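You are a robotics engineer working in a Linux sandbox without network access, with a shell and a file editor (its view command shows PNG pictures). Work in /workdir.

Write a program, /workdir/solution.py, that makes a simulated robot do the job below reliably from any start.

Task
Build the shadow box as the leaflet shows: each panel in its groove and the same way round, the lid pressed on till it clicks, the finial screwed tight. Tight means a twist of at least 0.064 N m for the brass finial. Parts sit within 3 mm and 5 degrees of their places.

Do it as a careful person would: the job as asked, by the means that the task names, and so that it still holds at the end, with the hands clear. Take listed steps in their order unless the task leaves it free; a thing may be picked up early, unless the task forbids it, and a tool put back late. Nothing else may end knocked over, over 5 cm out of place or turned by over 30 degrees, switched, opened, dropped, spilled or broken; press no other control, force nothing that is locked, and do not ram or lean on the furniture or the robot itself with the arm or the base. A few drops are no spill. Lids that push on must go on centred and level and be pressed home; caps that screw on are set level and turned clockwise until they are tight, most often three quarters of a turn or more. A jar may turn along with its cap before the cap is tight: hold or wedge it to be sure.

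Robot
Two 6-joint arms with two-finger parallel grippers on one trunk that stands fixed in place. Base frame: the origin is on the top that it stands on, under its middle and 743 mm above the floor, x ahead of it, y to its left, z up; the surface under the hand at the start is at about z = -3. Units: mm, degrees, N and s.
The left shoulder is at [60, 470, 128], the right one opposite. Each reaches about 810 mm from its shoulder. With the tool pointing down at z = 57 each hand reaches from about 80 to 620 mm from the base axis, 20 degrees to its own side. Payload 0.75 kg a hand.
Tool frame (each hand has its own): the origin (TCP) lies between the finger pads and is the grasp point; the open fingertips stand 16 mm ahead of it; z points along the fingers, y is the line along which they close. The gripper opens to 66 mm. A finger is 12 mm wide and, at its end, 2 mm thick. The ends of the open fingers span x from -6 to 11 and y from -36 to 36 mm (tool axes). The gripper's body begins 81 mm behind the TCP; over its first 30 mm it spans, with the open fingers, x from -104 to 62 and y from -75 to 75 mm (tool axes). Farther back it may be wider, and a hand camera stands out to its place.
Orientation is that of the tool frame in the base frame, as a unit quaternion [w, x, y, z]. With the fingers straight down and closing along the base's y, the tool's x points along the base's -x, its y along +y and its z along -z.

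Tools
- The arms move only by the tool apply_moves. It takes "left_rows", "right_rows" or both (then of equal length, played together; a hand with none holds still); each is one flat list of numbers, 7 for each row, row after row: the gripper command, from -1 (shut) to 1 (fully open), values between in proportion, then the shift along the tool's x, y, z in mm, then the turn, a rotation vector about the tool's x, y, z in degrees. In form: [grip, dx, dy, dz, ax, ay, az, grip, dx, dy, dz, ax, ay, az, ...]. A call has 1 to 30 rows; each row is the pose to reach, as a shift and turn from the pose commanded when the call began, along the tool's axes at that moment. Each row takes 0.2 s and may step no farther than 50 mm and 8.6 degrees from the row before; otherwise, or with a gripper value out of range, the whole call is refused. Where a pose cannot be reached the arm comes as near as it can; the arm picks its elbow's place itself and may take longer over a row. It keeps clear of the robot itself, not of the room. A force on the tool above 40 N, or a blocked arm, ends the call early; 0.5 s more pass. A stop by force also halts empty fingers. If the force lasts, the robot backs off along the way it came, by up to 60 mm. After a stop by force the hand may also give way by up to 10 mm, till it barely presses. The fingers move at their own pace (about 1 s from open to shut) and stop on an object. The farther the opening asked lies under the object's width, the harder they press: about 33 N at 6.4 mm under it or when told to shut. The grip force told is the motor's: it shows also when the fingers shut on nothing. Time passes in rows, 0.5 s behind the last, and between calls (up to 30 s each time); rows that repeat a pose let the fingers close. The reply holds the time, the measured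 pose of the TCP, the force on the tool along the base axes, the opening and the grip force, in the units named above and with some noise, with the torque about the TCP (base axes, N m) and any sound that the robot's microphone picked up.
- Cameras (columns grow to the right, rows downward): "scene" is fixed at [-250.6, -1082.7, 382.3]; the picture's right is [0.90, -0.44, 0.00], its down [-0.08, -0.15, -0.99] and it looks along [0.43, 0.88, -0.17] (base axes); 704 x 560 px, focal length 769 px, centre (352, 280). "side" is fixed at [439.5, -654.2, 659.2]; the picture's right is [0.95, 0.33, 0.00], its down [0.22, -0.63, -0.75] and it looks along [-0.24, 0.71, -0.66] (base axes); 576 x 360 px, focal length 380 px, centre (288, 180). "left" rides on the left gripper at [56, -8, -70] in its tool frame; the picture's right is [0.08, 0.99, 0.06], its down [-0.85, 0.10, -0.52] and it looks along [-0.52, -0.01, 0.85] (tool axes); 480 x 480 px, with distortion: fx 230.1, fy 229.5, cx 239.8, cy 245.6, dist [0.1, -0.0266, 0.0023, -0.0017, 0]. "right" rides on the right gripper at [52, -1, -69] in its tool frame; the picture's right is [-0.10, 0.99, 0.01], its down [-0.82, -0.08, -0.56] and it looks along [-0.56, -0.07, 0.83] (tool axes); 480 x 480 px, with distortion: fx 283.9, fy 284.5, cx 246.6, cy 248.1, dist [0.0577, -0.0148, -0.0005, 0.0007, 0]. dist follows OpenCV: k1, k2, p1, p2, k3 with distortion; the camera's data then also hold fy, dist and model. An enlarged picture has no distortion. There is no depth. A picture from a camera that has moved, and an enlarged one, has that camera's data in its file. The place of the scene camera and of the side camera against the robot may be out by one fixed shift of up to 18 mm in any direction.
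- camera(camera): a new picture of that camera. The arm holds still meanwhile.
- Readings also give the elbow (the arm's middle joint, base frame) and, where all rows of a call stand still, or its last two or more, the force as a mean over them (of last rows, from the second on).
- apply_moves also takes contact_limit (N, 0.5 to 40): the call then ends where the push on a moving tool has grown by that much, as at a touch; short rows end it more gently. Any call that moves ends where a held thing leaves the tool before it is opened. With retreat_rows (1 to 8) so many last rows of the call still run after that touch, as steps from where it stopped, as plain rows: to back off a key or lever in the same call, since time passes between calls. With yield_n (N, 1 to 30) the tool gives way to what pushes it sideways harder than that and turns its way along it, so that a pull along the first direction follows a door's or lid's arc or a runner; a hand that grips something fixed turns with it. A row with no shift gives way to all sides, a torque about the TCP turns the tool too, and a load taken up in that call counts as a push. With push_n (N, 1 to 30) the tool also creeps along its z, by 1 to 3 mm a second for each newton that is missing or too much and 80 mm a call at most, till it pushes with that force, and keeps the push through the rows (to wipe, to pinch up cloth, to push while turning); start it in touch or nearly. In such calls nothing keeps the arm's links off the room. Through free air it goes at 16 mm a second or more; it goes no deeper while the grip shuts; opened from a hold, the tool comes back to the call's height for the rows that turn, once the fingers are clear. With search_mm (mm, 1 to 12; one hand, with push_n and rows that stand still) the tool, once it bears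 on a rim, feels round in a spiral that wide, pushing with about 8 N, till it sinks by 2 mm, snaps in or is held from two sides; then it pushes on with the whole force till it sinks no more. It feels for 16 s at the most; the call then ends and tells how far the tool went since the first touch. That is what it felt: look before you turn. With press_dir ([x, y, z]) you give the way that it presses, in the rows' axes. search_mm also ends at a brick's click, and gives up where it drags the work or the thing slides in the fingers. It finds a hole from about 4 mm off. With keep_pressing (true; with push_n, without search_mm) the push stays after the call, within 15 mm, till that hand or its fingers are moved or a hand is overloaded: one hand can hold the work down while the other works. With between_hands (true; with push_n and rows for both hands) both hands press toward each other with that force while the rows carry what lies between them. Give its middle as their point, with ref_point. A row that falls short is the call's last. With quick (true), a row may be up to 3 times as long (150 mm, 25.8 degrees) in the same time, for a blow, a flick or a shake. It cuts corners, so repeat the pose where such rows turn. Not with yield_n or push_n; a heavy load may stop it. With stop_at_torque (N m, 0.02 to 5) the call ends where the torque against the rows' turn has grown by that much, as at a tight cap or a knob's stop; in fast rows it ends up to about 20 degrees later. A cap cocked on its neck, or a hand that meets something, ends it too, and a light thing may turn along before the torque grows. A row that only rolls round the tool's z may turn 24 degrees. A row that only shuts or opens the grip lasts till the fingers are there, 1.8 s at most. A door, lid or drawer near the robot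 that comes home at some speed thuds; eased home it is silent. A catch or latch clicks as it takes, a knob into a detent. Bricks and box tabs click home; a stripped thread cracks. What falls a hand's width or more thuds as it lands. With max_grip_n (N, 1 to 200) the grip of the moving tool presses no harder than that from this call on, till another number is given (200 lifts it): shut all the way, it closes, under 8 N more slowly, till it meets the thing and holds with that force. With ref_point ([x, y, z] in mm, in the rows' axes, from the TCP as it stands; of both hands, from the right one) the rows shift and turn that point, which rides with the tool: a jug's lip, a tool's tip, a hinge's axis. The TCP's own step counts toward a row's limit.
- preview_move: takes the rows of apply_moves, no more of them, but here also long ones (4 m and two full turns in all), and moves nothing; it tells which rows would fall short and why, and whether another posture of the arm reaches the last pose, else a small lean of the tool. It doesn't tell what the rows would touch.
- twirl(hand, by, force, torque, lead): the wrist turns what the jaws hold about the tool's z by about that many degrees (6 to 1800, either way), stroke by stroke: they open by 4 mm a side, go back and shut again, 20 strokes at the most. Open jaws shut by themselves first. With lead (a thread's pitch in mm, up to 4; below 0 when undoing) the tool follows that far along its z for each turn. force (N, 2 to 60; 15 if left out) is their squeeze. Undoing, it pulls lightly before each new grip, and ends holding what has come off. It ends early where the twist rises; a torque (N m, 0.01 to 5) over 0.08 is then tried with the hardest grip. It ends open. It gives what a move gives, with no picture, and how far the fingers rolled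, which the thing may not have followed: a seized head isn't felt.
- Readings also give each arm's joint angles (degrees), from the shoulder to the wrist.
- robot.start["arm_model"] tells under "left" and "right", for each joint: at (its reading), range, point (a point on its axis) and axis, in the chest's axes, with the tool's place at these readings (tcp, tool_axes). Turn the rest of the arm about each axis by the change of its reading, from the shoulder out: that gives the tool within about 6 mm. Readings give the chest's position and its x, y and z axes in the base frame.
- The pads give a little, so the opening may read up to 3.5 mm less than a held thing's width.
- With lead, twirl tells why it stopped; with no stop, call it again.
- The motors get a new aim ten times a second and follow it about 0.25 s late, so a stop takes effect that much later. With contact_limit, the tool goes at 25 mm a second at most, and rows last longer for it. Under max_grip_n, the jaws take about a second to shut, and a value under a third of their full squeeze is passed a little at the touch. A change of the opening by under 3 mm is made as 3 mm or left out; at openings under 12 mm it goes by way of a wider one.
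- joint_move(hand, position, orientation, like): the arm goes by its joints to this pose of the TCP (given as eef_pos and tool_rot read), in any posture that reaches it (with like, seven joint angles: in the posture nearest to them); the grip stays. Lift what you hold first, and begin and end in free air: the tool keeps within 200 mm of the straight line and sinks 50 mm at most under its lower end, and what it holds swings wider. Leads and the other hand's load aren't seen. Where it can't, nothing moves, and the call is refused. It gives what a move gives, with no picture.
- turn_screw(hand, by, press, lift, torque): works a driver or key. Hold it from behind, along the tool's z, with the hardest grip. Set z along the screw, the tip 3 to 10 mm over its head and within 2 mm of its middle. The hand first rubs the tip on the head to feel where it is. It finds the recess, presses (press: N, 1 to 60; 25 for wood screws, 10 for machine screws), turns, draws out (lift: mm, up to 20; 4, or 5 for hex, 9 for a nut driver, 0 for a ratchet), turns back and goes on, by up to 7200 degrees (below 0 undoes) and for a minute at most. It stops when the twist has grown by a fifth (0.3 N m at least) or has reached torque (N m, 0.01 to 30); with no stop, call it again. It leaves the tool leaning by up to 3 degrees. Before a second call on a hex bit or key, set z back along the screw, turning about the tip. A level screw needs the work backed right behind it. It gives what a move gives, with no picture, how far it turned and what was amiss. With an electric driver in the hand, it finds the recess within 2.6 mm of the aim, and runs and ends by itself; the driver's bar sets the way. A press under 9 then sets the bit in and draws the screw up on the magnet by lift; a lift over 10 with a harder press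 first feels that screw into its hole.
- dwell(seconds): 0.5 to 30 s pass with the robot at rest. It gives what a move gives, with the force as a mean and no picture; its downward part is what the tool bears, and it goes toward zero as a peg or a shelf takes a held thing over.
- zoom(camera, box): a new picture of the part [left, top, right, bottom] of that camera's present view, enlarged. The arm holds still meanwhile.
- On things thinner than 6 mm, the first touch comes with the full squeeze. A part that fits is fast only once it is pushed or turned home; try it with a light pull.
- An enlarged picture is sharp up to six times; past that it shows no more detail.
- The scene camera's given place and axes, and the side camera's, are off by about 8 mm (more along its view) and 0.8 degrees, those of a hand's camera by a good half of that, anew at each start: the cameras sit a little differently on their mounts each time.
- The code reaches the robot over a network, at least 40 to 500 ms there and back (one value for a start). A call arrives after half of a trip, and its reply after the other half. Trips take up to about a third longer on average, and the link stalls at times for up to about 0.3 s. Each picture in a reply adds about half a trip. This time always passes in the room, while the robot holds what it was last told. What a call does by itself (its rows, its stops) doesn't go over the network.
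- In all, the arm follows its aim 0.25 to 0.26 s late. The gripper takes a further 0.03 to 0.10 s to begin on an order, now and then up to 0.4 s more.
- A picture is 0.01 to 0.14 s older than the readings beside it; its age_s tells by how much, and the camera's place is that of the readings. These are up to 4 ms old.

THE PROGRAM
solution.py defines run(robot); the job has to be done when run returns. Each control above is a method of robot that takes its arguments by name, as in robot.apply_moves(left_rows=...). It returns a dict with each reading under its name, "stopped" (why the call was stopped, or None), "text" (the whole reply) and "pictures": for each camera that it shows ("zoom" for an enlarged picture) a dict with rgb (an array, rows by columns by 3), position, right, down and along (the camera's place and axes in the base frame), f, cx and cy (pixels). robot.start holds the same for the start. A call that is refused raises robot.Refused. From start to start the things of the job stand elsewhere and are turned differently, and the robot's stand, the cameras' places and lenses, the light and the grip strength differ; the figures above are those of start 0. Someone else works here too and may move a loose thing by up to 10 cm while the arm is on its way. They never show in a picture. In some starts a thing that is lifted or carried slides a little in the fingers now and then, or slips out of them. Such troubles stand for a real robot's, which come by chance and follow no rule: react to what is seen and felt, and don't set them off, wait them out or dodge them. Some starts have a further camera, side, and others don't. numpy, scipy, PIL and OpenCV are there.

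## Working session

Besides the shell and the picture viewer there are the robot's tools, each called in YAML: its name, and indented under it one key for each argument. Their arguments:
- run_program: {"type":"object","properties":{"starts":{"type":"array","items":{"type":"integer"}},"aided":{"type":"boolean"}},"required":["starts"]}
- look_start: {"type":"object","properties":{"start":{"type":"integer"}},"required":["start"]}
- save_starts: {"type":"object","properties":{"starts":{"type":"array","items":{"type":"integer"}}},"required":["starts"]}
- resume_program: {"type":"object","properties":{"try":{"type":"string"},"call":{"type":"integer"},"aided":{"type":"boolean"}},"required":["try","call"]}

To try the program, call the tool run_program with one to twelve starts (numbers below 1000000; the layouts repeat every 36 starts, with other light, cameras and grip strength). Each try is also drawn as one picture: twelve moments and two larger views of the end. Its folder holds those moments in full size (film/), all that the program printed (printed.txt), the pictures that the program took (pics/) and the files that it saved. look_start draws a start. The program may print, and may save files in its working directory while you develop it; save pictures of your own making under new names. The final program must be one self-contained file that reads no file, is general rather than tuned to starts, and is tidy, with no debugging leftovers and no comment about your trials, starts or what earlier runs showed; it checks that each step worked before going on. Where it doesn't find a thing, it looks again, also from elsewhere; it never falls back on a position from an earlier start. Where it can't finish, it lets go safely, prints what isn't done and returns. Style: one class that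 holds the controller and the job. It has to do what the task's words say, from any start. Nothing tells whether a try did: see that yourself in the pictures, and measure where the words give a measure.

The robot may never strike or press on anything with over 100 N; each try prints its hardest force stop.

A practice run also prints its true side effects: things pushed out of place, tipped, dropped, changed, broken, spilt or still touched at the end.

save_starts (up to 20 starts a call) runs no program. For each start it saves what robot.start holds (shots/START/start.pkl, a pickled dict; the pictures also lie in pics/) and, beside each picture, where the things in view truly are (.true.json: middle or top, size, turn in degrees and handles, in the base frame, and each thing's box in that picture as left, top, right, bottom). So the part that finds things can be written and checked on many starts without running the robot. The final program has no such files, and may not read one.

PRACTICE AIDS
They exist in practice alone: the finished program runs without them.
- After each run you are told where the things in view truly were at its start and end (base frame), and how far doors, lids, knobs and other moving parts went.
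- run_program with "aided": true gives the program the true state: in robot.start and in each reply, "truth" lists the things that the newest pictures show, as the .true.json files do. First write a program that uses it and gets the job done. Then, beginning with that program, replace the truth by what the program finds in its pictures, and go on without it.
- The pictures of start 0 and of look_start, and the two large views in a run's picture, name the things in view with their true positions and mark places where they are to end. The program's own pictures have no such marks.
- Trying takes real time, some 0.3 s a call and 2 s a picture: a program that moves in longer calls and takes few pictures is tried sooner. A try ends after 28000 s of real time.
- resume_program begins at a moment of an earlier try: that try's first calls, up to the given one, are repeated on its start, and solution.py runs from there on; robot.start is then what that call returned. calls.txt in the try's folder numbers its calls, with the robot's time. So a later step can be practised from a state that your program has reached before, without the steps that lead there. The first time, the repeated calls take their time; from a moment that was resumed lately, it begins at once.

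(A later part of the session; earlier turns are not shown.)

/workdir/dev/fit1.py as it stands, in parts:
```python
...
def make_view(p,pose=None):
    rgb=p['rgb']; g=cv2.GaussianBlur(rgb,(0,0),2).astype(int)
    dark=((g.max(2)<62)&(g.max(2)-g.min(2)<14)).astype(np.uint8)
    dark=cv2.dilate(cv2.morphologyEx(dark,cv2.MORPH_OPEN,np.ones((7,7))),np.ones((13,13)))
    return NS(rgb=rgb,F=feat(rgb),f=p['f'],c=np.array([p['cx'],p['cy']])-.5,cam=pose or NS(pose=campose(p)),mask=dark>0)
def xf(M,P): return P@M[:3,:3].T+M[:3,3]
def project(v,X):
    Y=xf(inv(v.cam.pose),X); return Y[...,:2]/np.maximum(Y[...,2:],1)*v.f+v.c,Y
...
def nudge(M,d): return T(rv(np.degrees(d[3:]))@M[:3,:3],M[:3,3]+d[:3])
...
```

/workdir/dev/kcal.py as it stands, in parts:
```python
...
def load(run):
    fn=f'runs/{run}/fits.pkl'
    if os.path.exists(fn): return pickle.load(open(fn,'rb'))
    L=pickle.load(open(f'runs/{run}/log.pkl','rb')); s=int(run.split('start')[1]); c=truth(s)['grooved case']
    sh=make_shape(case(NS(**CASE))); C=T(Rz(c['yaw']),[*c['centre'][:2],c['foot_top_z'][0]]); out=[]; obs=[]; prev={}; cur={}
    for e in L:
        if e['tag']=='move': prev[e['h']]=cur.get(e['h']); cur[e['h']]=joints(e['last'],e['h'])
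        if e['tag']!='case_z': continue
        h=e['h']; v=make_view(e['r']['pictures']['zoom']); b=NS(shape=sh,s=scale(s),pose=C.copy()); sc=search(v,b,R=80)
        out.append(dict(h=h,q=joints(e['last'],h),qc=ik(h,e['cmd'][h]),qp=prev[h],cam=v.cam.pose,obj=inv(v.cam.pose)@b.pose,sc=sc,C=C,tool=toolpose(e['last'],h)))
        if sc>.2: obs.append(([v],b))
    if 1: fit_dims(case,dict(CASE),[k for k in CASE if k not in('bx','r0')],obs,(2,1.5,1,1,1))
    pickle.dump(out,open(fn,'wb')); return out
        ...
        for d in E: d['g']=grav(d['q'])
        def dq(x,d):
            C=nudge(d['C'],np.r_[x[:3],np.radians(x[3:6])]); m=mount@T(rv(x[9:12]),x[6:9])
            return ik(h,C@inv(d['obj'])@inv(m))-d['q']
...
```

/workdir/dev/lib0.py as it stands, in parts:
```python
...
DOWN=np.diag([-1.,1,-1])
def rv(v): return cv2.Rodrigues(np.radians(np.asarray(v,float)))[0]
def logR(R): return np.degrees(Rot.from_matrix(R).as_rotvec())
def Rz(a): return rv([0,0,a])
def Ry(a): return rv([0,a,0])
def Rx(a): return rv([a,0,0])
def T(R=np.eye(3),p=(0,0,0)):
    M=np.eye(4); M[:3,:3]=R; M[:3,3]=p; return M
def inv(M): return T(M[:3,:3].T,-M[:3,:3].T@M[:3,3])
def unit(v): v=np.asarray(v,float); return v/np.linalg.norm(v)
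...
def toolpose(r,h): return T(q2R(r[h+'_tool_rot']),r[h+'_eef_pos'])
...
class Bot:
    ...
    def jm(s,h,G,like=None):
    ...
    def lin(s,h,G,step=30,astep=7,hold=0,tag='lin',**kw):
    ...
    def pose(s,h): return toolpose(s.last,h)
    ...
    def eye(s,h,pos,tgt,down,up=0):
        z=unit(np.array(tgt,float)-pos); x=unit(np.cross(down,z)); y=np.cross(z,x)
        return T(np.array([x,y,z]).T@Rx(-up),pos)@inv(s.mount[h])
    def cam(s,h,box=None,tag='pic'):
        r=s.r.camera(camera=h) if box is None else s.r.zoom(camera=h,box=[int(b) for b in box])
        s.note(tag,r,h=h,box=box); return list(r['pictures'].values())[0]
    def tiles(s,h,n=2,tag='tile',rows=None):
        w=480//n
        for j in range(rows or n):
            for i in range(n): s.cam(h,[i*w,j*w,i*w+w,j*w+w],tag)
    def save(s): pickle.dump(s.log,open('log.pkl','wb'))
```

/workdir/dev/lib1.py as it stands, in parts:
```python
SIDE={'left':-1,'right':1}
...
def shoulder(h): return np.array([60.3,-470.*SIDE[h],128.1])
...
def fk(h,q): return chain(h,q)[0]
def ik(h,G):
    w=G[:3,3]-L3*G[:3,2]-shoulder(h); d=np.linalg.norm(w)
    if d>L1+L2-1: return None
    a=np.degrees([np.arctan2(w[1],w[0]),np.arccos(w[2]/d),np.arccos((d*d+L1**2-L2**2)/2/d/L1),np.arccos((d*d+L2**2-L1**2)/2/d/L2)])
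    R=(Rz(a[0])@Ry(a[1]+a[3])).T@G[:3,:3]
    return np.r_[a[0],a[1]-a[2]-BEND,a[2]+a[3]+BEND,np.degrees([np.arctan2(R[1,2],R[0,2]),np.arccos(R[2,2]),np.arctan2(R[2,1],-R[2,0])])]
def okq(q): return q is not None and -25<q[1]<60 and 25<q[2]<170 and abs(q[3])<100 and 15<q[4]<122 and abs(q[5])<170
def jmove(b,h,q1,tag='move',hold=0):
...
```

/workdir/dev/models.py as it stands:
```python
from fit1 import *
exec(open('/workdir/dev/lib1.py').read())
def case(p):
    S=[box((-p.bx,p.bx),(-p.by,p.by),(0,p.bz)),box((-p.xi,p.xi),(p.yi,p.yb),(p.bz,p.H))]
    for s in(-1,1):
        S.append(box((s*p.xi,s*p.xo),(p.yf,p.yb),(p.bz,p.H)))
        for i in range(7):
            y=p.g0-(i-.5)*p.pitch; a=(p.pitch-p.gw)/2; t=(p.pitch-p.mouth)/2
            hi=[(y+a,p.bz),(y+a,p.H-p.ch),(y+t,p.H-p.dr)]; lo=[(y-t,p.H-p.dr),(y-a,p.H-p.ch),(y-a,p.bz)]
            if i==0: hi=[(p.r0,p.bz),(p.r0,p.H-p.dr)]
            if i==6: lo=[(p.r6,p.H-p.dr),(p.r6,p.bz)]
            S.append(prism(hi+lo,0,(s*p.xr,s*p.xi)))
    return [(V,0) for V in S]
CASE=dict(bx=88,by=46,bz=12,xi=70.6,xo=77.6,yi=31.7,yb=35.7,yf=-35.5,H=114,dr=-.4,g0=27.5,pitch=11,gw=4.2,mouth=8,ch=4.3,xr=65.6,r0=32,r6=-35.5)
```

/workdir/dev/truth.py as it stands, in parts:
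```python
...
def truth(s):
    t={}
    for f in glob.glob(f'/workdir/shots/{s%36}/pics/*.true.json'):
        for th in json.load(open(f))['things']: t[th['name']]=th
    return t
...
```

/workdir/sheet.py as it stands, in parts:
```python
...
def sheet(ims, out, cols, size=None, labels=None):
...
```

```bash
cd /workdir; python3 - <<'E'
s=open('dev/kcal.py').read()
a=s.index("        def dq(x,d):")
s=s[:a]+'''        def err(x,d,mode):
            C=nudge(d['C'],np.r_[x[:3],np.radians(x[3:6])]); m=mount@T(rv(x[9:12]),x[6:9])
            q=d['q']+x[12:18]+x[18:24]*d['g']+(mode>0)*x[24:30]*np.sign(d['q']-d['qp'])+(mode>1)*x[30:36]*np.tanh(d['g']/.02)*[0,0,0,1,1,1]
            M=fk(h,q)@m; Mo=C@inv(d['obj']); P=M@d['obj']
            return np.r_[xf(P,np.array([0,0,80.]))-xf(C,np.array([0,0,80.])),4*logR(P[:3,:3]@C[:3,:3].T)]
        for mode in(0,1,2):
            def res(x): return np.r_[np.hstack([err(x,d,mode) for d in E]),x[:3]*1,x[3:6]*[10,10,1],x[6:9]/10,x[9:12],x[12:]*.1]
            if mode==0: print(' raw',res(np.zeros(36))[:6*len(E)].reshape(-1,6).std(0)/[1,1,1,4,4,4])
            r=least_squares(res,np.zeros(36),loss='soft_l1',f_scale=1,max_nfev=12); x=r.x; R=r.fun[:6*len(E)].reshape(-1,6)/[1,1,1,4,4,4]
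            print(' case',x[:6],'mount',x[6:12],'\\n off',x[12:18],'flex',x[18:24],'\\n dir',x[24:30],'gs',x[30:]);  print(' rms',R.std(0),np.median(abs(R),0))
'''
open('dev/kcal.py','w').write(s.replace('if 1: fit_dims','if 0: fit_dims'))
E
export OMP_NUM_THREADS=1; time python3 dev/kcal.py 006_start1
```

```text
[0.17 0.29 0.33 0.4 ]
left 36 fkerr 0.49307558599490164
 raw [1.81 3.45 3.1  0.75 0.3  0.31]
 case [ 0.19 -0.33 -0.62 -0.76  0.02 -0.04] mount [-0.76  1.67 -1.09 -0.01  0.05 -0.17] 
 off [-0.54 -0.84 -0.2   1.64 -0.18 -1.01] flex [-0.    0.03  0.06  1.01  1.18  0.06] 
 dir [0. 0. 0. 0. 0. 0.] gs [0. 0. 0. 0. 0. 0.]
 rms [0.82 1.03 0.85 0.19 0.28 0.08] [0.46 0.42 0.49 0.13 0.2  0.04]
 case [ 0.12 -0.22 -1.2  -0.41  0.08  0.02] mount [-1.09  4.19 -3.68  0.13  0.04  0.04] 
 off [-0.58 -0.32 -0.4   1.7  -0.27 -1.28] flex [-0.    0.04  0.08  0.7   1.1   0.05] 
 dir [ 0.06  0.01  0.01  0.07  0.01 -0.01] gs [0. 0. 0. 0. 0. 0.]
 rms [0.34 0.8  0.81 0.1  0.2  0.08] [0.19 0.18 0.26 0.06 0.09 0.05]
 case [ 0.12 -0.22 -1.22 -0.4   0.09  0.  ] mount [-1.06  4.26 -3.78  0.13  0.04  0.04] 
 off [-0.59 -0.31 -0.42  1.7  -0.28 -1.26] flex [0.   0.03 0.09 0.72 1.14 0.01] 
 dir [ 0.06  0.01  0.01  0.07  0.01 -0.01] gs [-0.   -0.   -0.   -0.01 -0.02  0.01]
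 rms [0.34 0.77 0.82 0.11 0.19 0.07] [0.21 0.18 0.28 0.06 0.08 0.05]
right 36 fkerr 0.46066750952917346
 raw [3.34 4.35 5.56 0.82 0.62 0.49]
 case [-0.04 -0.19 -0.92  0.21 -0.    0.17] mount [ 1.37  0.55 -3.48  0.56  0.18 -0.04] 
 off [ 1.56  0.38  0.01 -3.7  -0.68 -4.05] flex [ 0.   -0.   -0.07  0.5   0.72  1.77] 
 dir [0. 0. 0. 0. 0. 0.] gs [0. 0. 0. 0. 0. 0.]
 rms [0.23 0.37 0.78 0.71 0.07 0.16] [0.16 0.15 0.22 0.06 0.03 0.02]
 case [-0.03 -0.17 -0.94  0.2  -0.    0.17] mount [ 2.17  0.56 -3.63  0.64 -0.29  0.7 ] 
 off [ 1.56  0.37 -0.04 -3.7  -0.68 -4.92] flex [ 0.    0.   -0.06  0.49  0.67  1.87] 
 dir [-0.   -0.01 -0.01 -0.   -0.01  0.  ] gs [0. 0. 0. 0. 0. 0.]
 rms [0.22 0.37 0.77 0.71 0.07 0.16] [0.13 0.17 0.22 0.06 0.04 0.02]
 case [-0.03 -0.17 -0.92  0.21 -0.    0.16] mount [ 1.41  0.57 -3.52  0.57  0.17 -0.01] 
 off [ 1.56  0.36  0.02 -3.7  -0.67 -4.08] flex [-0.    0.   -0.08  0.45  0.72 -0.46] 
 dir [-0.   -0.01 -0.01  0.   -0.02 -0.  ] gs [ 0.   -0.    0.    0.01 -0.02  0.08]
 rms [0.23 0.37 0.77 0.71 0.07 0.15] [0.14 0.17 0.22 0.06 0.04 0.03]
real	0m10.618s
user	0m10.578s
sys	0m0.028s
```

```bash
cd /workdir; cat > /tmp/a.py <<'E'
import sys; sys.path[:0]=['dev','.']
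from lib0 import *; from sheet import sheet
L=pickle.load(open('runs/006_start1/log.pkl','rb'))
E=[e for e in L if e['tag'] in('survey','finger','slotted board_z','panel board_z','gabled lid_z','brass finial_z')]
E=[e for e in E if not(e['tag']=='finger' and e['h']=='left')]
del E[9]; del E[9]
sheet([e['r']['pictures']['zoom']['rgb'][:,:,::-1] for e in E],'v/a.jpg',5,(360,360),[e['tag'] for e in E])
E
python3 /tmp/a.py
```

```text
(no output)
```

View /workdir/v/a.jpg

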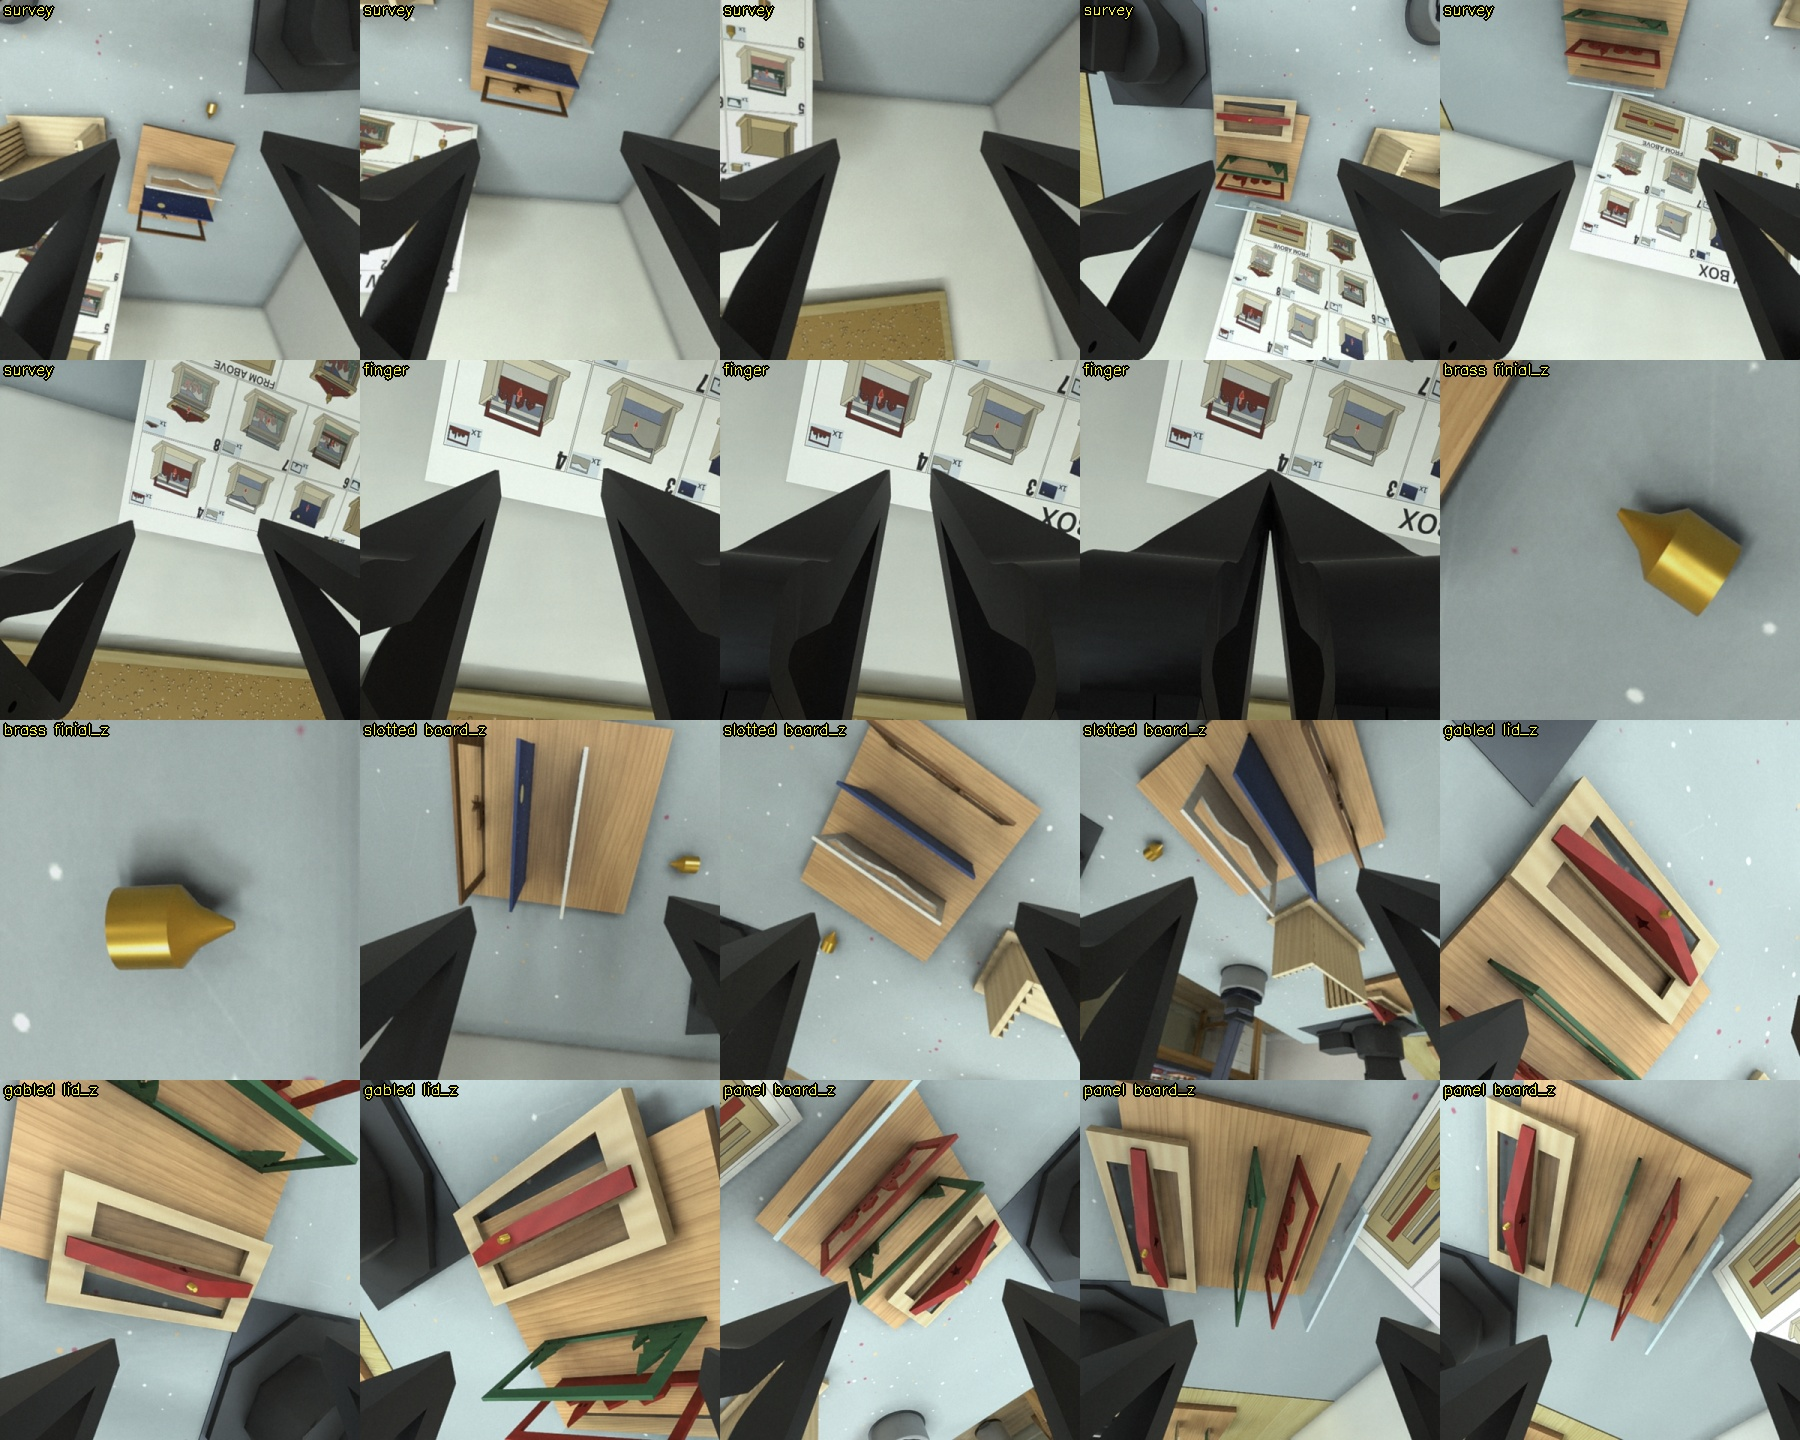

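```bash
cd /workdir
cat > /tmp/a.py <<'E'
import sys; sys.path[:0]=['dev','.']
from models import *; from sheet import sheet
ims=[]
for run,h in(('006_start1','right'),('006_start0','left')):
    L=pickle.load(open(f'runs/{run}/log.pkl','rb'))
    E=[e for e in L if e['tag']=='finger' and e['h']==h]
    for e in(E[0],E[3]):
        p=e['r']['pictures']['zoom']; v=make_view(p); M=toolpose(e['last'],h); o=e['last'][h+'_opening']; print(o,(inv(M)@v.cam.pose)[:3,3])
        im=cv2.resize((255*(p['rgb'][:,:,::-1]/255)**.5).astype(np.uint8),None,fx=2,fy=2)
        for s in(-1,1):
            for P in([6,s*o/2,16],[-6,s*o/2,16],[6,s*(o/2+2),16],[6,s*o/2,0]):
                u=project(v,xf(M,np.array([P])))[0][0]*2; cv2.circle(im,tuple(u.astype(int).tolist()),3,(255,0,255),-1)
        ims.append(im[150:750])
sheet(ims,'v/a.jpg',2,(800,500))
E
python3 /tmp/a.py
```

```text
32.9 [ 51.56  -1.17 -71.64]
65.4 [ 51.12  -1.34 -71.51]
33.0 [ 57.27  -5.96 -69.4 ]
66.0 [ 57.24  -6.1  -69.69]
```

View /workdir/v/a.jpg

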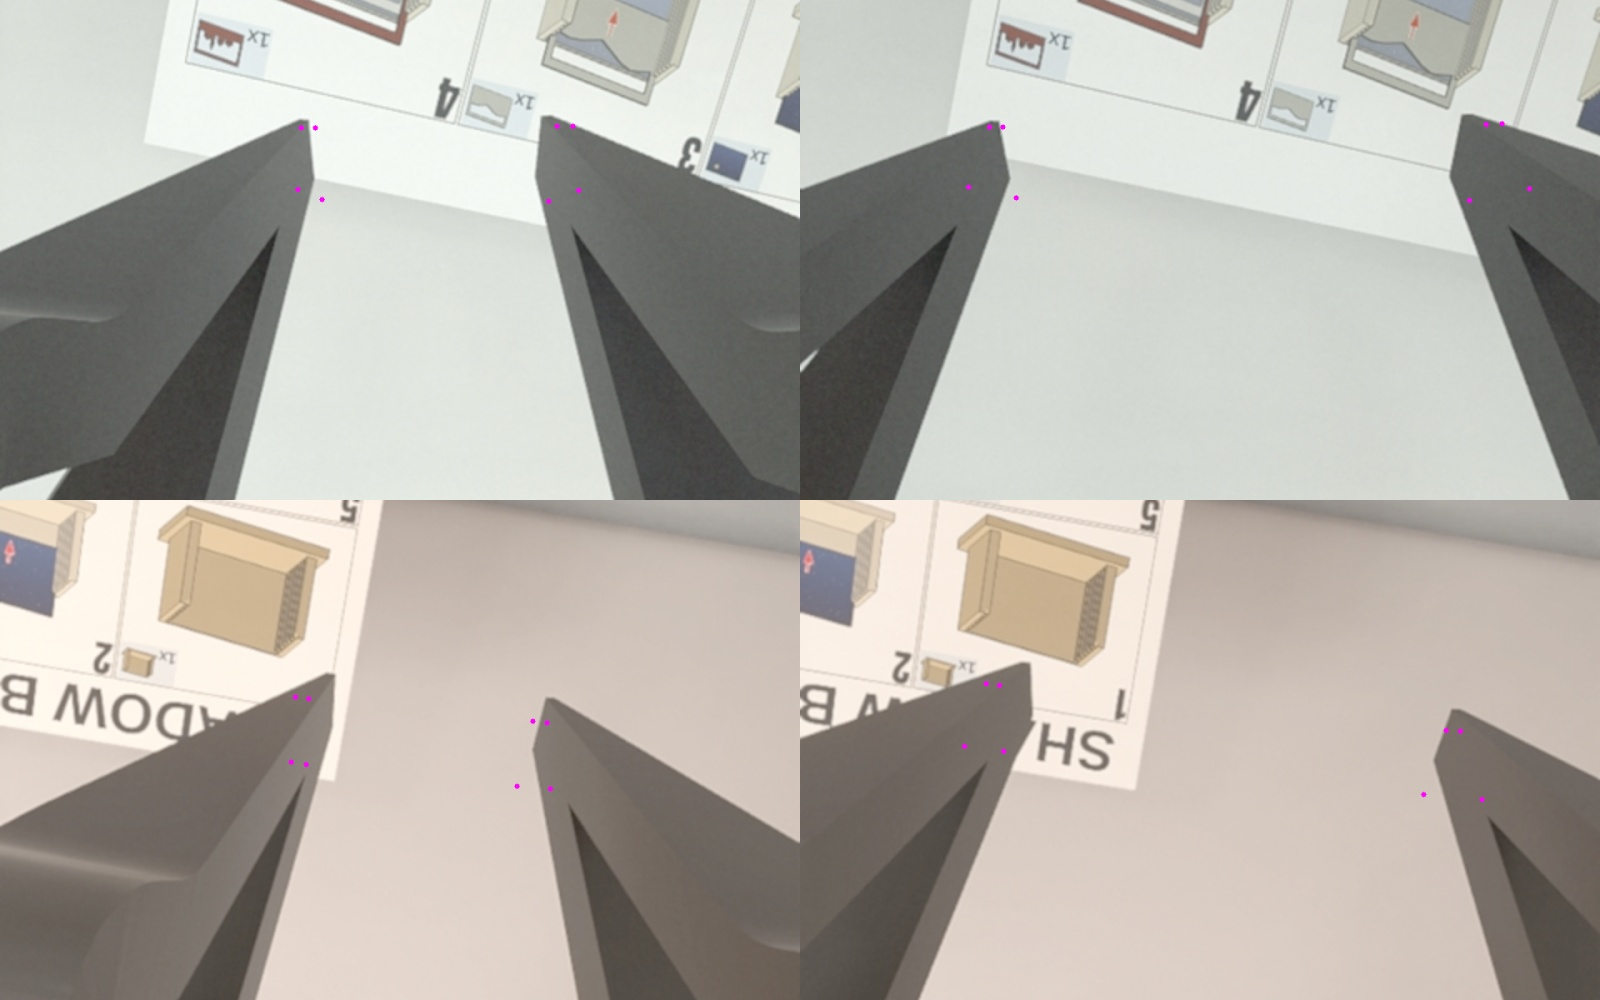

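```bash
cd /workdir; cat > dev/collect.py <<'E'
def run(robot):
    b=Bot(robot)
    try: go(b)
    finally: b.save()
def go(b):
    rng=np.random.default_rng(int(b.last['left_eef_pos'][0]*10))
    def sp(h,y,pitch,z=340): return T(Rz(90*SIDE[h])@Ry(pitch)@DOWN,[230,-SIDE[h]*y,z])
    home={h:T(DOWN,[260,-SIDE[h]*300,330]) for h in SIDE}
    def shot(h,tgt,rad,tag):
        p=b.r.start['pictures'][h]
        Y=(inv(b.pose(h)@b.mount[h])@np.r_[tgt,1])[:3]; u=Y[:2]/Y[2]*p['f']+[p['cx'],p['cy']]; w=min(239,p['f']*rad/Y[2])
        u=np.clip(u,w,480-w); b.cam(h,[*(u-w),*(u+w)],tag)
    for h in SIDE:
        b.lin(h,T(DOWN,[*b.cmd[h][:2,3]*.85+.15*shoulder(h)[:2],300]))
        b.jm(h,home[h])
    for h in SIDE:
        for y,pitch in((260,18),(230,0),(140,-15)):
            jmove(b,h,ik(h,sp(h,y,pitch,330)),hold=1)
            b.cam(h,[0,0,480,480],'survey'); b.tiles(h,2,'survey2',1); b.cam(h,[100,130,400,430],'finger')
        jmove(b,h,ik(h,home[h]))
    c=b.truth['shadow box leaflet']; C=T(Rz(c['yaw']),c['centre']); h='right' if c['centre'][1]<0 else 'left'
    def at(p): return (C@np.r_[p,1])[:3]
    for off in range(40,300,20):
        pos=at([SIDE[h]*off,-260,200]); q=ik(h,b.eye(h,pos,at([0,-30,0]),[0,0,1],up=20))
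        if okq(q): break
    jmove(b,h,q,hold=1); b.cam(h,[0,0,480,480],'leaf')
    for x in(-100,100): shot(h,at([x,-17,25]),130,'leafz')
    jmove(b,h,ik(h,home[h]))
    c=b.truth['grooved case']; C=T(Rz(c['yaw']),[*c['centre'][:2],c['foot_top_z'][0]])
    for h in SIDE:
        todo=[('case',C[:3,3]+[0,0,70],None)]*7
        for n,t in b.truth.items():
            if t['centre'][1]*SIDE[h]>0: continue
            if n in('slotted board','panel board'):
                R=Rz(t['yaw']); todo+=[(n,t['centre']+R@[0,35,40],R@Rx(a)@[0,0,1]) for a in(-24,24)]
            if n in('gabled lid','brass finial'): todo+=[(n,np.array(t['centre']),None)]*2
        for nm,tgt,d0 in todo:
          for it in range(3000):
            az=rng.uniform(0,360); el=rng.uniform(50,88); d=Rz(az)@Ry(-el)@[1,0,0] if d0 is None else unit(d0+rng.normal(size=3)*it/3000)
            G=b.eye(h,tgt+d*rng.uniform(230,340),tgt,Rz(rng.normal()*45)@((tgt-shoulder(h))*[1,1,0]),up=22); q=ik(h,G)
            if not okq(q) or G[2,3]<190 or q[1]<-12 or max((G@[-110,0,-120,1])[0]-60,G[0,3])>b.truth['shadow box leaflet']['centre'][0]-90 or (G@[0,0,-200,1])[0]<90 or (G@[0,0,-200,1])[1]>400: continue
            jmove(b,h,q,hold=2); shot(h,tgt,{'brass finial':40,'case':125,'gabled lid':115}.get(nm,140),nm+'_z'); break
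        jmove(b,h,ik(h,home[h]))
E
cat dev/lib0.py dev/lib1.py dev/collect.py > solution.py
```

```text
(no output)
```

run_program:
  starts: [108,109,110,111,112,113,114,115,116,117,118,119]
  aided: true

```text
start 108: the program ran to its end; ended at 110 s after 88 calls; force stops 0; side effects: none; picture: runs/007_start108/film.png
truly, at the start (base frame, mm): grooved case middle [210.0, -29.0, 51.0], turned -51.0 degrees; sky panel middle [403.0, -266.0, 48.0], turned 97.0 degrees; hills panel middle [280.0, 269.0, 48.0], turned -94.0 degrees; village panel middle [375.0, 262.0, 48.0], turned 86.0 degrees; forest panel middle [365.0, -270.0, 48.0], turned 97.0 degrees; stag panel middle [327.0, -275.0, 48.0], turned -83.0 degrees; clear pane middle [328.0, 266.0, 48.0], turned 86.0 degrees; gabled lid middle [275.0, -294.0, 37.0], turned 97.0 degrees; brass finial middle [155.0, 252.0, 6.0], turned 120.0 degrees; shadow box leaflet middle [540.0, 2.0, 129.0], turned -91.0 degrees; panel board middle [322.0, -275.0, 4.0], turned -83.0 degrees; slotted board middle [304.0, 267.0, 4.0], turned -94.0 degrees
truly, at the end (base frame, mm): grooved case middle [210.0, -29.0, 51.0], turned -51.0 degrees; sky panel middle [403.0, -266.0, 48.0], turned 97.0 degrees; hills panel middle [280.0, 269.0, 48.0], turned -94.0 degrees; village panel middle [375.0, 262.0, 48.0], turned 86.0 degrees; forest panel middle [365.0, -270.0, 48.0], turned 97.0 degrees; stag panel middle [327.0, -275.0, 48.0], turned -83.0 degrees; clear pane middle [328.0, 266.0, 48.0], turned 86.0 degrees; gabled lid middle [275.0, -294.0, 37.0], turned 97.0 degrees; brass finial middle [155.0, 252.0, 6.0], turned 120.0 degrees; slotted board middle [304.0, 267.0, 4.0], turned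 -94.0 degrees; panel board middle [322.0, -275.0, 4.0], turned -83.0 degrees

start 109: the program ran to its end; ended at 125 s after 88 calls; force stops 0; side effects: none; picture: runs/007_start109/film.png
truly, at the start (base frame, mm): grooved case middle [233.0, 30.0, 52.0], turned -94.0 degrees; sky panel middle [350.0, 234.0, 49.0], turned -106.0 degrees; hills panel middle [306.0, 246.0, 49.0], turned -106.0 degrees; village panel middle [300.0, -273.0, 49.0], turned -95.0 degrees; forest panel middle [263.0, -270.0, 49.0], turned -95.0 degrees; stag panel middle [395.0, 222.0, 49.0], turned -105.0 degrees; clear pane middle [337.0, -276.0, 49.0], turned -95.0 degrees; gabled lid middle [176.0, -279.0, 37.0], turned -91.0 degrees; brass finial middle [193.0, 302.0, 8.0], turned -11.0 degrees; shadow box leaflet middle [519.0, -102.0, 131.0], turned -104.0 degrees; slotted board middle [328.0, 240.0, 6.0], turned -105.0 degrees; panel board middle [259.0, -269.0, 6.0], turned -95.0 degrees
truly, at the end (base frame, mm): grooved case middle [233.0, 30.0, 52.0], turned -94.0 degrees; sky panel middle [350.0, 234.0, 49.0], turned -106.0 degrees; hills panel middle [306.0, 246.0, 49.0], turned -106.0 degrees; village panel middle [300.0, -273.0, 49.0], turned -95.0 degrees; forest panel middle [263.0, -270.0, 49.0], turned -95.0 degrees; stag panel middle [395.0, 222.0, 49.0], turned -105.0 degrees; clear pane middle [337.0, -276.0, 49.0], turned -95.0 degrees; gabled lid middle [176.0, -279.0, 37.0], turned -91.0 degrees; brass finial middle [193.0, 302.0, 8.0], turned -11.0 degrees; panel board middle [259.0, -269.0, 6.0], turned -95.0 degrees; slotted board middle [328.0, 240.0, 6.0], turned -105.0 degrees; shadow box leaflet middle [519.0, -102.0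, 131.0], turned -104.0 degrees

start 110: the program ran to its end; ended at 109 s after 87 calls; force stops 0; side effects: none; picture: runs/007_start110/film.png
truly, at the start (base frame, mm): grooved case middle [160.0, 20.0, 48.0], turned -82.0 degrees; sky panel middle [156.0, -214.0, 45.0], turned -94.0 degrees; hills panel middle [192.0, 299.0, 45.0], turned -68.0 degrees; village panel middle [231.0, -219.0, 45.0], turned 86.0 degrees; forest panel middle [149.0, 281.0, 45.0], turned -68.0 degrees; stag panel middle [105.0, 263.0, 45.0], turned 112.0 degrees; clear pane middle [194.0, -217.0, 45.0], turned -94.0 degrees; gabled lid middle [66.0, -216.0, 34.0], turned 6.0 degrees; brass finial middle [41.0, 306.0, 18.0], turned 68.0 degrees; four-hook tree half middle [290.0, -780.0, 94.0], turned -89.0 degrees; two-hook tree half middle [213.0, -761.0, 99.0], turned -89.0 degrees; shadow box leaflet middle [403.0, 128.0, 127.0], turned -96.0 degrees; slotted board middle [127.0, 272.0, 2.0], turned -68.0 degrees; tree board middle [252.0, -765.0, 2.0], turned -89.0 degrees; panel board middle [152.0, -214.0, 2.0], turned -94.0 degrees
truly, at the end (base frame, mm): grooved case middle [160.0, 20.0, 48.0], turned -82.0 degrees; sky panel middle [156.0, -214.0, 45.0], turned -94.0 degrees; hills panel middle [192.0, 299.0, 45.0], turned -68.0 degrees; village panel middle [231.0, -219.0, 45.0], turned 86.0 degrees; forest panel middle [149.0, 281.0, 45.0], turned -68.0 degrees; stag panel middle [105.0, 263.0, 45.0], turned 112.0 degrees; clear pane middle [194.0, -217.0, 45.0], turned -94.0 degrees; gabled lid middle [66.0, -216.0, 34.0], turned 6.0 degrees; brass finial middle [41.0, 306.0, 18.0], turned 68.0 degrees; shadow box leaflet middle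 [403.0, 128.0, 127.0], turned -96.0 degrees; slotted board middle [127.0, 272.0, 2.0], turned -68.0 degrees; panel board middle [152.0, -214.0, 2.0], turned -94.0 degrees

start 111: the program ran to its end; ended at 113 s after 89 calls; force stops 0; side effects: none; picture: runs/007_start111/film.png
truly, at the start (base frame, mm): grooved case middle [299.0, 51.0, 57.0], turned -28.0 degrees; sky panel middle [393.0, -177.0, 53.0], turned 97.0 degrees; hills panel middle [309.0, -188.0, 53.0], turned 97.0 degrees; village panel middle [332.0, 306.0, 53.0], turned 98.0 degrees; forest panel middle [351.0, -182.0, 53.0], turned 97.0 degrees; stag panel middle [227.0, 291.0, 53.0], turned 98.0 degrees; clear pane middle [279.0, 298.0, 53.0], turned 98.0 degrees; gabled lid middle [239.0, -291.0, 37.0], turned -58.0 degrees; brass finial middle [93.0, 286.0, 7.0], turned -171.0 degrees; shadow box leaflet middle [521.0, 50.0, 129.0], turned -86.0 degrees; panel board middle [304.0, -188.0, 5.0], turned -83.0 degrees; slotted board middle [253.0, 294.0, 5.0], turned -82.0 degrees
truly, at the end (base frame, mm): grooved case middle [299.0, 51.0, 57.0], turned -28.0 degrees; sky panel middle [393.0, -177.0, 53.0], turned 97.0 degrees; hills panel middle [309.0, -188.0, 53.0], turned 97.0 degrees; village panel middle [332.0, 306.0, 53.0], turned 98.0 degrees; forest panel middle [351.0, -182.0, 53.0], turned 97.0 degrees; stag panel middle [227.0, 291.0, 53.0], turned 98.0 degrees; clear pane middle [279.0, 298.0, 53.0], turned 98.0 degrees; gabled lid middle [239.0, -291.0, 37.0], turned -58.0 degrees; brass finial middle [93.0, 286.0, 7.0], turned -171.0 degrees; slotted board middle [253.0, 294.0, 5.0], turned -82.0 degrees; panel board middle [304.0,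 -188.0, 5.0], turned -83.0 degrees; shadow box leaflet middle [521.0, 50.0, 129.0], turned -86.0 degrees

start 112: the program ran to its end; ended at 123 s after 87 calls; force stops 0; side effects: none; picture: runs/007_start112/film.png
truly, at the start (base frame, mm): grooved case middle [226.0, -9.0, 52.0], turned 116.0 degrees; sky panel middle [308.0, -279.0, 49.0], turned 85.0 degrees; hills panel middle [233.0, -272.0, 49.0], turned 85.0 degrees; village panel middle [191.0, 264.0, 49.0], turned 54.0 degrees; forest panel middle [271.0, -275.0, 49.0], turned 85.0 degrees; stag panel middle [268.0, 210.0, 49.0], turned 54.0 degrees; clear pane middle [229.0, 237.0, 49.0], turned 54.0 degrees; gabled lid middle [152.0, -300.0, 37.0], turned -93.0 degrees; brass finial middle [116.0, 306.0, 12.0], turned 104.0 degrees; shadow box leaflet middle [482.0, 6.0, 131.0], turned -91.0 degrees; slotted board middle [210.0, 251.0, 5.0], turned -126.0 degrees; panel board middle [229.0, -272.0, 5.0], turned -95.0 degrees
truly, at the end (base frame, mm): grooved case middle [226.0, -9.0, 52.0], turned 116.0 degrees; sky panel middle [308.0, -279.0, 49.0], turned 85.0 degrees; hills panel middle [233.0, -272.0, 49.0], turned 85.0 degrees; village panel middle [191.0, 264.0, 49.0], turned 54.0 degrees; forest panel middle [271.0, -275.0, 49.0], turned 85.0 degrees; stag panel middle [268.0, 210.0, 49.0], turned 54.0 degrees; clear pane middle [229.0, 237.0, 49.0], turned 54.0 degrees; gabled lid middle [152.0, -300.0, 37.0], turned -93.0 degrees; brass finial middle [116.0, 306.0, 12.0], turned 104.0 degrees; panel board middle [229.0, -272.0, 5.0], turned -95.0 degrees; slotted board middle [210.0, 251.0, 5.0], turned -126.0 degrees; shadow box leaflet middle [482.0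, 6.0, 131.0], turned -91.0 degrees

start 113: the program ran to its end; ended at 122 s after 89 calls; force stops 0; side effects: none; picture: runs/007_start113/film.png
truly, at the start (base frame, mm): grooved case middle [321.0, 47.0, 54.0], turned -68.0 degrees; sky panel middle [337.0, -286.0, 51.0], turned 60.0 degrees; hills panel middle [266.0, -245.0, 51.0], turned 60.0 degrees; village panel middle [322.0, 322.0, 51.0], turned 105.0 degrees; forest panel middle [372.0, 335.0, 51.0], turned -75.0 degrees; stag panel middle [421.0, 349.0, 51.0], turned 105.0 degrees; clear pane middle [302.0, -266.0, 51.0], turned -120.0 degrees; gabled lid middle [172.0, -200.0, 39.0], turned 57.0 degrees; brass finial middle [192.0, 337.0, 5.0], turned -147.0 degrees; shadow box leaflet middle [543.0, 8.0, 128.0], turned -96.0 degrees; slotted board middle [347.0, 329.0, 4.0], turned -75.0 degrees; panel board middle [262.0, -242.0, 4.0], turned -120.0 degrees
truly, at the end (base frame, mm): grooved case middle [321.0, 47.0, 54.0], turned -68.0 degrees; sky panel middle [337.0, -286.0, 51.0], turned 60.0 degrees; hills panel middle [266.0, -245.0, 51.0], turned 60.0 degrees; village panel middle [322.0, 322.0, 51.0], turned 105.0 degrees; forest panel middle [372.0, 335.0, 51.0], turned -75.0 degrees; stag panel middle [421.0, 349.0, 51.0], turned 105.0 degrees; clear pane middle [302.0, -266.0, 51.0], turned -120.0 degrees; gabled lid middle [172.0, -200.0, 39.0], turned 57.0 degrees; brass finial middle [192.0, 337.0, 5.0], turned -147.0 degrees; panel board middle [262.0, -242.0, 4.0], turned -120.0 degrees; slotted board middle [347.0, 329.0, 4.0], turned -75.0 degrees

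start 114: the program ran to its end; ended at 103 s after 88 calls; force stops 0; side effects: none; picture: runs/007_start114/film.png
truly, at the start (base frame, mm): grooved case middle [190.0, 18.0, 49.0], turned -147.0 degrees; sky panel middle [256.0, -304.0, 46.0], turned 40.0 degrees; hills panel middle [208.0, -246.0, 46.0], turned 40.0 degrees; village panel middle [237.0, 239.0, 46.0], turned -91.0 degrees; forest panel middle [232.0, -275.0, 46.0], turned 40.0 degrees; stag panel middle [191.0, 240.0, 46.0], turned 89.0 degrees; clear pane middle [284.0, 238.0, 46.0], turned 89.0 degrees; gabled lid middle [179.0, -196.0, 36.0], turned 36.0 degrees; brass finial middle [63.0, 313.0, 5.0], turned 52.0 degrees; shadow box leaflet middle [464.0, 52.0, 129.0], turned -88.0 degrees; panel board middle [205.0, -243.0, 4.0], turned -140.0 degrees; slotted board middle [214.0, 239.0, 4.0], turned -91.0 degrees
truly, at the end (base frame, mm): grooved case middle [190.0, 18.0, 49.0], turned -147.0 degrees; sky panel middle [256.0, -304.0, 46.0], turned 40.0 degrees; hills panel middle [208.0, -246.0, 46.0], turned 40.0 degrees; village panel middle [237.0, 239.0, 46.0], turned -91.0 degrees; forest panel middle [232.0, -275.0, 46.0], turned 40.0 degrees; stag panel middle [191.0, 240.0, 46.0], turned 89.0 degrees; clear pane middle [284.0, 238.0, 46.0], turned 89.0 degrees; gabled lid middle [179.0, -196.0, 36.0], turned 36.0 degrees; brass finial middle [63.0, 313.0, 5.0], turned 52.0 degrees; slotted board middle [214.0, 239.0, 4.0], turned -91.0 degrees; panel board middle [205.0, -243.0, 4.0], turned -140.0 degrees; shadow box leaflet middle [464.0, 52.0, 129.0], turned -88.0 degrees

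start 115: the program ran to its end; ended at 96 s after 87 calls; force stops 0; side effects: none; picture: runs/007_start115/film.png
truly, at the start (base frame, mm): grooved case middle [239.0, 14.0, 59.0], turned -96.0 degrees; sky panel middle [240.0, -243.0, 56.0], turned -85.0 degrees; hills panel middle [282.0, -239.0, 56.0], turned 95.0 degrees; village panel middle [270.0, 252.0, 56.0], turned 87.0 degrees; forest panel middle [197.0, -246.0, 56.0], turned -85.0 degrees; stag panel middle [164.0, 258.0, 56.0], turned 87.0 degrees; clear pane middle [217.0, 255.0, 56.0], turned 87.0 degrees; gabled lid middle [132.0, -261.0, 44.0], turned 98.0 degrees; brass finial middle [31.0, 236.0, 9.0], turned 136.0 degrees; panel board middle [192.0, -246.0, 7.0], turned -85.0 degrees; shadow box leaflet middle [463.0, 42.0, 131.0], turned -93.0 degrees; slotted board middle [191.0, 256.0, 7.0], turned -93.0 degrees
truly, at the end (base frame, mm): grooved case middle [239.0, 14.0, 59.0], turned -96.0 degrees; sky panel middle [240.0, -243.0, 56.0], turned -85.0 degrees; hills panel middle [282.0, -239.0, 56.0], turned 95.0 degrees; village panel middle [270.0, 252.0, 56.0], turned 87.0 degrees; forest panel middle [197.0, -246.0, 56.0], turned -85.0 degrees; stag panel middle [164.0, 258.0, 56.0], turned 87.0 degrees; clear pane middle [217.0, 255.0, 56.0], turned 87.0 degrees; gabled lid middle [132.0, -261.0, 44.0], turned 98.0 degrees; brass finial middle [31.0, 236.0, 9.0], turned 136.0 degrees; slotted board middle [191.0, 256.0, 7.0], turned -93.0 degrees; panel board middle [192.0, -246.0, 7.0], turned -85.0 degrees; shadow box leaflet middle [463.0, 42.0, 131.0], turned -93.0 degrees

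start 116: the program ran to its end; ended at 120 s after 87 calls; force stops 0; side effects: none; picture: runs/007_start116/film.png
truly, at the start (base frame, mm): grooved case middle [282.0, -1.0, 52.0], turned 17.0 degrees; sky panel middle [324.0, 246.0, 49.0], turned -104.0 degrees; hills panel middle [363.0, 237.0, 49.0], turned -104.0 degrees; village panel middle [178.0, -252.0, 49.0], turned -99.0 degrees; forest panel middle [285.0, 256.0, 49.0], turned -104.0 degrees; stag panel middle [278.0, -268.0, 49.0], turned -99.0 degrees; clear pane middle [228.0, -260.0, 49.0], turned -99.0 degrees; gabled lid middle [425.0, 221.0, 37.0], turned -104.0 degrees; brass finial middle [230.0, 280.0, 5.0], turned -164.0 degrees; panel board middle [368.0, 235.0, 3.0], turned 76.0 degrees; shadow box leaflet middle [520.0, -167.0, 127.0], turned -102.0 degrees; slotted board middle [253.0, -264.0, 3.0], turned 81.0 degrees
truly, at the end (base frame, mm): grooved case middle [282.0, -1.0, 52.0], turned 17.0 degrees; sky panel middle [324.0, 246.0, 49.0], turned -104.0 degrees; hills panel middle [363.0, 237.0, 49.0], turned -104.0 degrees; village panel middle [178.0, -252.0, 49.0], turned -99.0 degrees; forest panel middle [285.0, 256.0, 49.0], turned -104.0 degrees; stag panel middle [278.0, -268.0, 49.0], turned -99.0 degrees; clear pane middle [228.0, -260.0, 49.0], turned -99.0 degrees; gabled lid middle [425.0, 221.0, 37.0], turned -104.0 degrees; brass finial middle [230.0, 280.0, 5.0], turned -164.0 degrees; slotted board middle [253.0, -264.0, 3.0], turned 81.0 degrees; panel board middle [368.0, 235.0, 3.0], turned 76.0 degrees; shadow box leaflet middle [520.0, -167.0, 127.0], turned -102.0 degrees

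start 117: the program ran to its end; ended at 112 s after 88 calls; force stops 0; side effects: none; picture: runs/007_start117/film.png
truly, at the start (base frame, mm): grooved case middle [359.0, -19.0, 47.0], turned -92.0 degrees; sky panel middle [393.0, -258.0, 44.0], turned 82.0 degrees; hills panel middle [320.0, -248.0, 44.0], turned -98.0 degrees; village panel middle [462.0, 255.0, 44.0], turned 81.0 degrees; forest panel middle [357.0, -253.0, 44.0], turned 82.0 degrees; stag panel middle [370.0, 268.0, 44.0], turned 81.0 degrees; clear pane middle [416.0, 261.0, 44.0], turned 81.0 degrees; gabled lid middle [227.0, -315.0, 30.0], turned -104.0 degrees; brass finial middle [262.0, 337.0, 3.0], turned -17.0 degrees; panel board middle [315.0, -247.0, 2.0], turned -98.0 degrees; slotted board middle [393.0, 265.0, 2.0], turned -99.0 degrees; shadow box leaflet middle [596.0, -38.0, 127.0], turned -96.0 degrees
truly, at the end (base frame, mm): grooved case middle [359.0, -19.0, 47.0], turned -92.0 degrees; sky panel middle [393.0, -258.0, 44.0], turned 82.0 degrees; hills panel middle [320.0, -248.0, 44.0], turned -98.0 degrees; village panel middle [462.0, 255.0, 44.0], turned 81.0 degrees; forest panel middle [357.0, -253.0, 44.0], turned 82.0 degrees; stag panel middle [370.0, 268.0, 44.0], turned 81.0 degrees; clear pane middle [416.0, 261.0, 44.0], turned 81.0 degrees; gabled lid middle [227.0, -315.0, 30.0], turned -104.0 degrees; brass finial middle [262.0, 337.0, 3.0], turned -17.0 degrees; panel board middle [315.0, -247.0, 2.0], turned -98.0 degrees; slotted board middle [393.0, 265.0, 2.0], turned -99.0 degrees

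start 118: the program ran to its end; ended at 114 s after 87 calls; force stops 0; side effects: none; picture: runs/007_start118/film.png
truly, at the start (base frame, mm): grooved case middle [157.0, 38.0, 53.0], turned -104.0 degrees; sky panel middle [144.0, 275.0, 50.0], turned 105.0 degrees; hills panel middle [224.0, -233.0, 50.0], turned 88.0 degrees; village panel middle [262.0, -235.0, 50.0], turned -92.0 degrees; forest panel middle [191.0, 287.0, 50.0], turned -75.0 degrees; stag panel middle [237.0, 299.0, 50.0], turned 105.0 degrees; clear pane middle [301.0, -236.0, 50.0], turned 88.0 degrees; gabled lid middle [126.0, -273.0, 39.0], turned -136.0 degrees; brass finial middle [87.0, 268.0, 28.0], turned -19.0 degrees; shadow box leaflet middle [459.0, 14.0, 131.0], turned -80.0 degrees; slotted board middle [167.0, 281.0, 6.0], turned -75.0 degrees; panel board middle [219.0, -233.0, 6.0], turned -92.0 degrees
truly, at the end (base frame, mm): grooved case middle [157.0, 38.0, 53.0], turned -104.0 degrees; sky panel middle [144.0, 275.0, 50.0], turned 105.0 degrees; hills panel middle [224.0, -233.0, 50.0], turned 88.0 degrees; village panel middle [262.0, -235.0, 50.0], turned -92.0 degrees; forest panel middle [191.0, 287.0, 50.0], turned -75.0 degrees; stag panel middle [237.0, 299.0, 50.0], turned 105.0 degrees; clear pane middle [301.0, -236.0, 50.0], turned 88.0 degrees; gabled lid middle [126.0, -273.0, 39.0], turned -136.0 degrees; brass finial middle [87.0, 268.0, 28.0], turned -19.0 degrees; panel board middle [219.0, -233.0, 6.0], turned -92.0 degrees; slotted board middle [167.0, 281.0, 6.0], turned -75.0 degrees; shadow box leaflet middle [459.0, 14.0, 131.0], turned -80.0 degrees

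start 119: the program ran to its end; ended at 96 s after 88 calls; force stops 0; side effects: none; picture: runs/007_start119/film.png
truly, at the start (base frame, mm): grooved case middle [167.0, 10.0, 60.0], turned 170.0 degrees; sky panel middle [214.0, -289.0, 57.0], turned 76.0 degrees; hills panel middle [132.0, -268.0, 57.0], turned 76.0 degrees; village panel middle [277.0, 253.0, 57.0], turned 86.0 degrees; forest panel middle [173.0, -279.0, 57.0], turned 76.0 degrees; stag panel middle [171.0, 261.0, 57.0], turned -95.0 degrees; clear pane middle [224.0, 257.0, 57.0], turned 86.0 degrees; gabled lid middle [29.0, -223.0, 45.0], turned 102.0 degrees; brass finial middle [12.0, 243.0, 10.0], turned -167.0 degrees; shadow box leaflet middle [413.0, -22.0, 132.0], turned -93.0 degrees; panel board middle [127.0, -267.0, 8.0], turned -104.0 degrees; slotted board middle [197.0, 259.0, 8.0], turned -94.0 degrees
truly, at the end (base frame, mm): grooved case middle [167.0, 10.0, 60.0], turned 170.0 degrees; sky panel middle [214.0, -289.0, 57.0], turned 76.0 degrees; hills panel middle [132.0, -268.0, 57.0], turned 76.0 degrees; village panel middle [277.0, 253.0, 57.0], turned 86.0 degrees; forest panel middle [173.0, -279.0, 57.0], turned 76.0 degrees; stag panel middle [171.0, 261.0, 57.0], turned -95.0 degrees; clear pane middle [224.0, 257.0, 57.0], turned 86.0 degrees; gabled lid middle [29.0, -223.0, 45.0], turned 102.0 degrees; brass finial middle [12.0, 243.0, 10.0], turned -167.0 degrees; slotted board middle [197.0, 259.0, 8.0], turned -94.0 degrees; panel board middle [127.0, -267.0, 8.0], turned -104.0 degrees; shadow box leaflet middle [413.0, -22.0, 132.0], turned -93.0 degrees
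```

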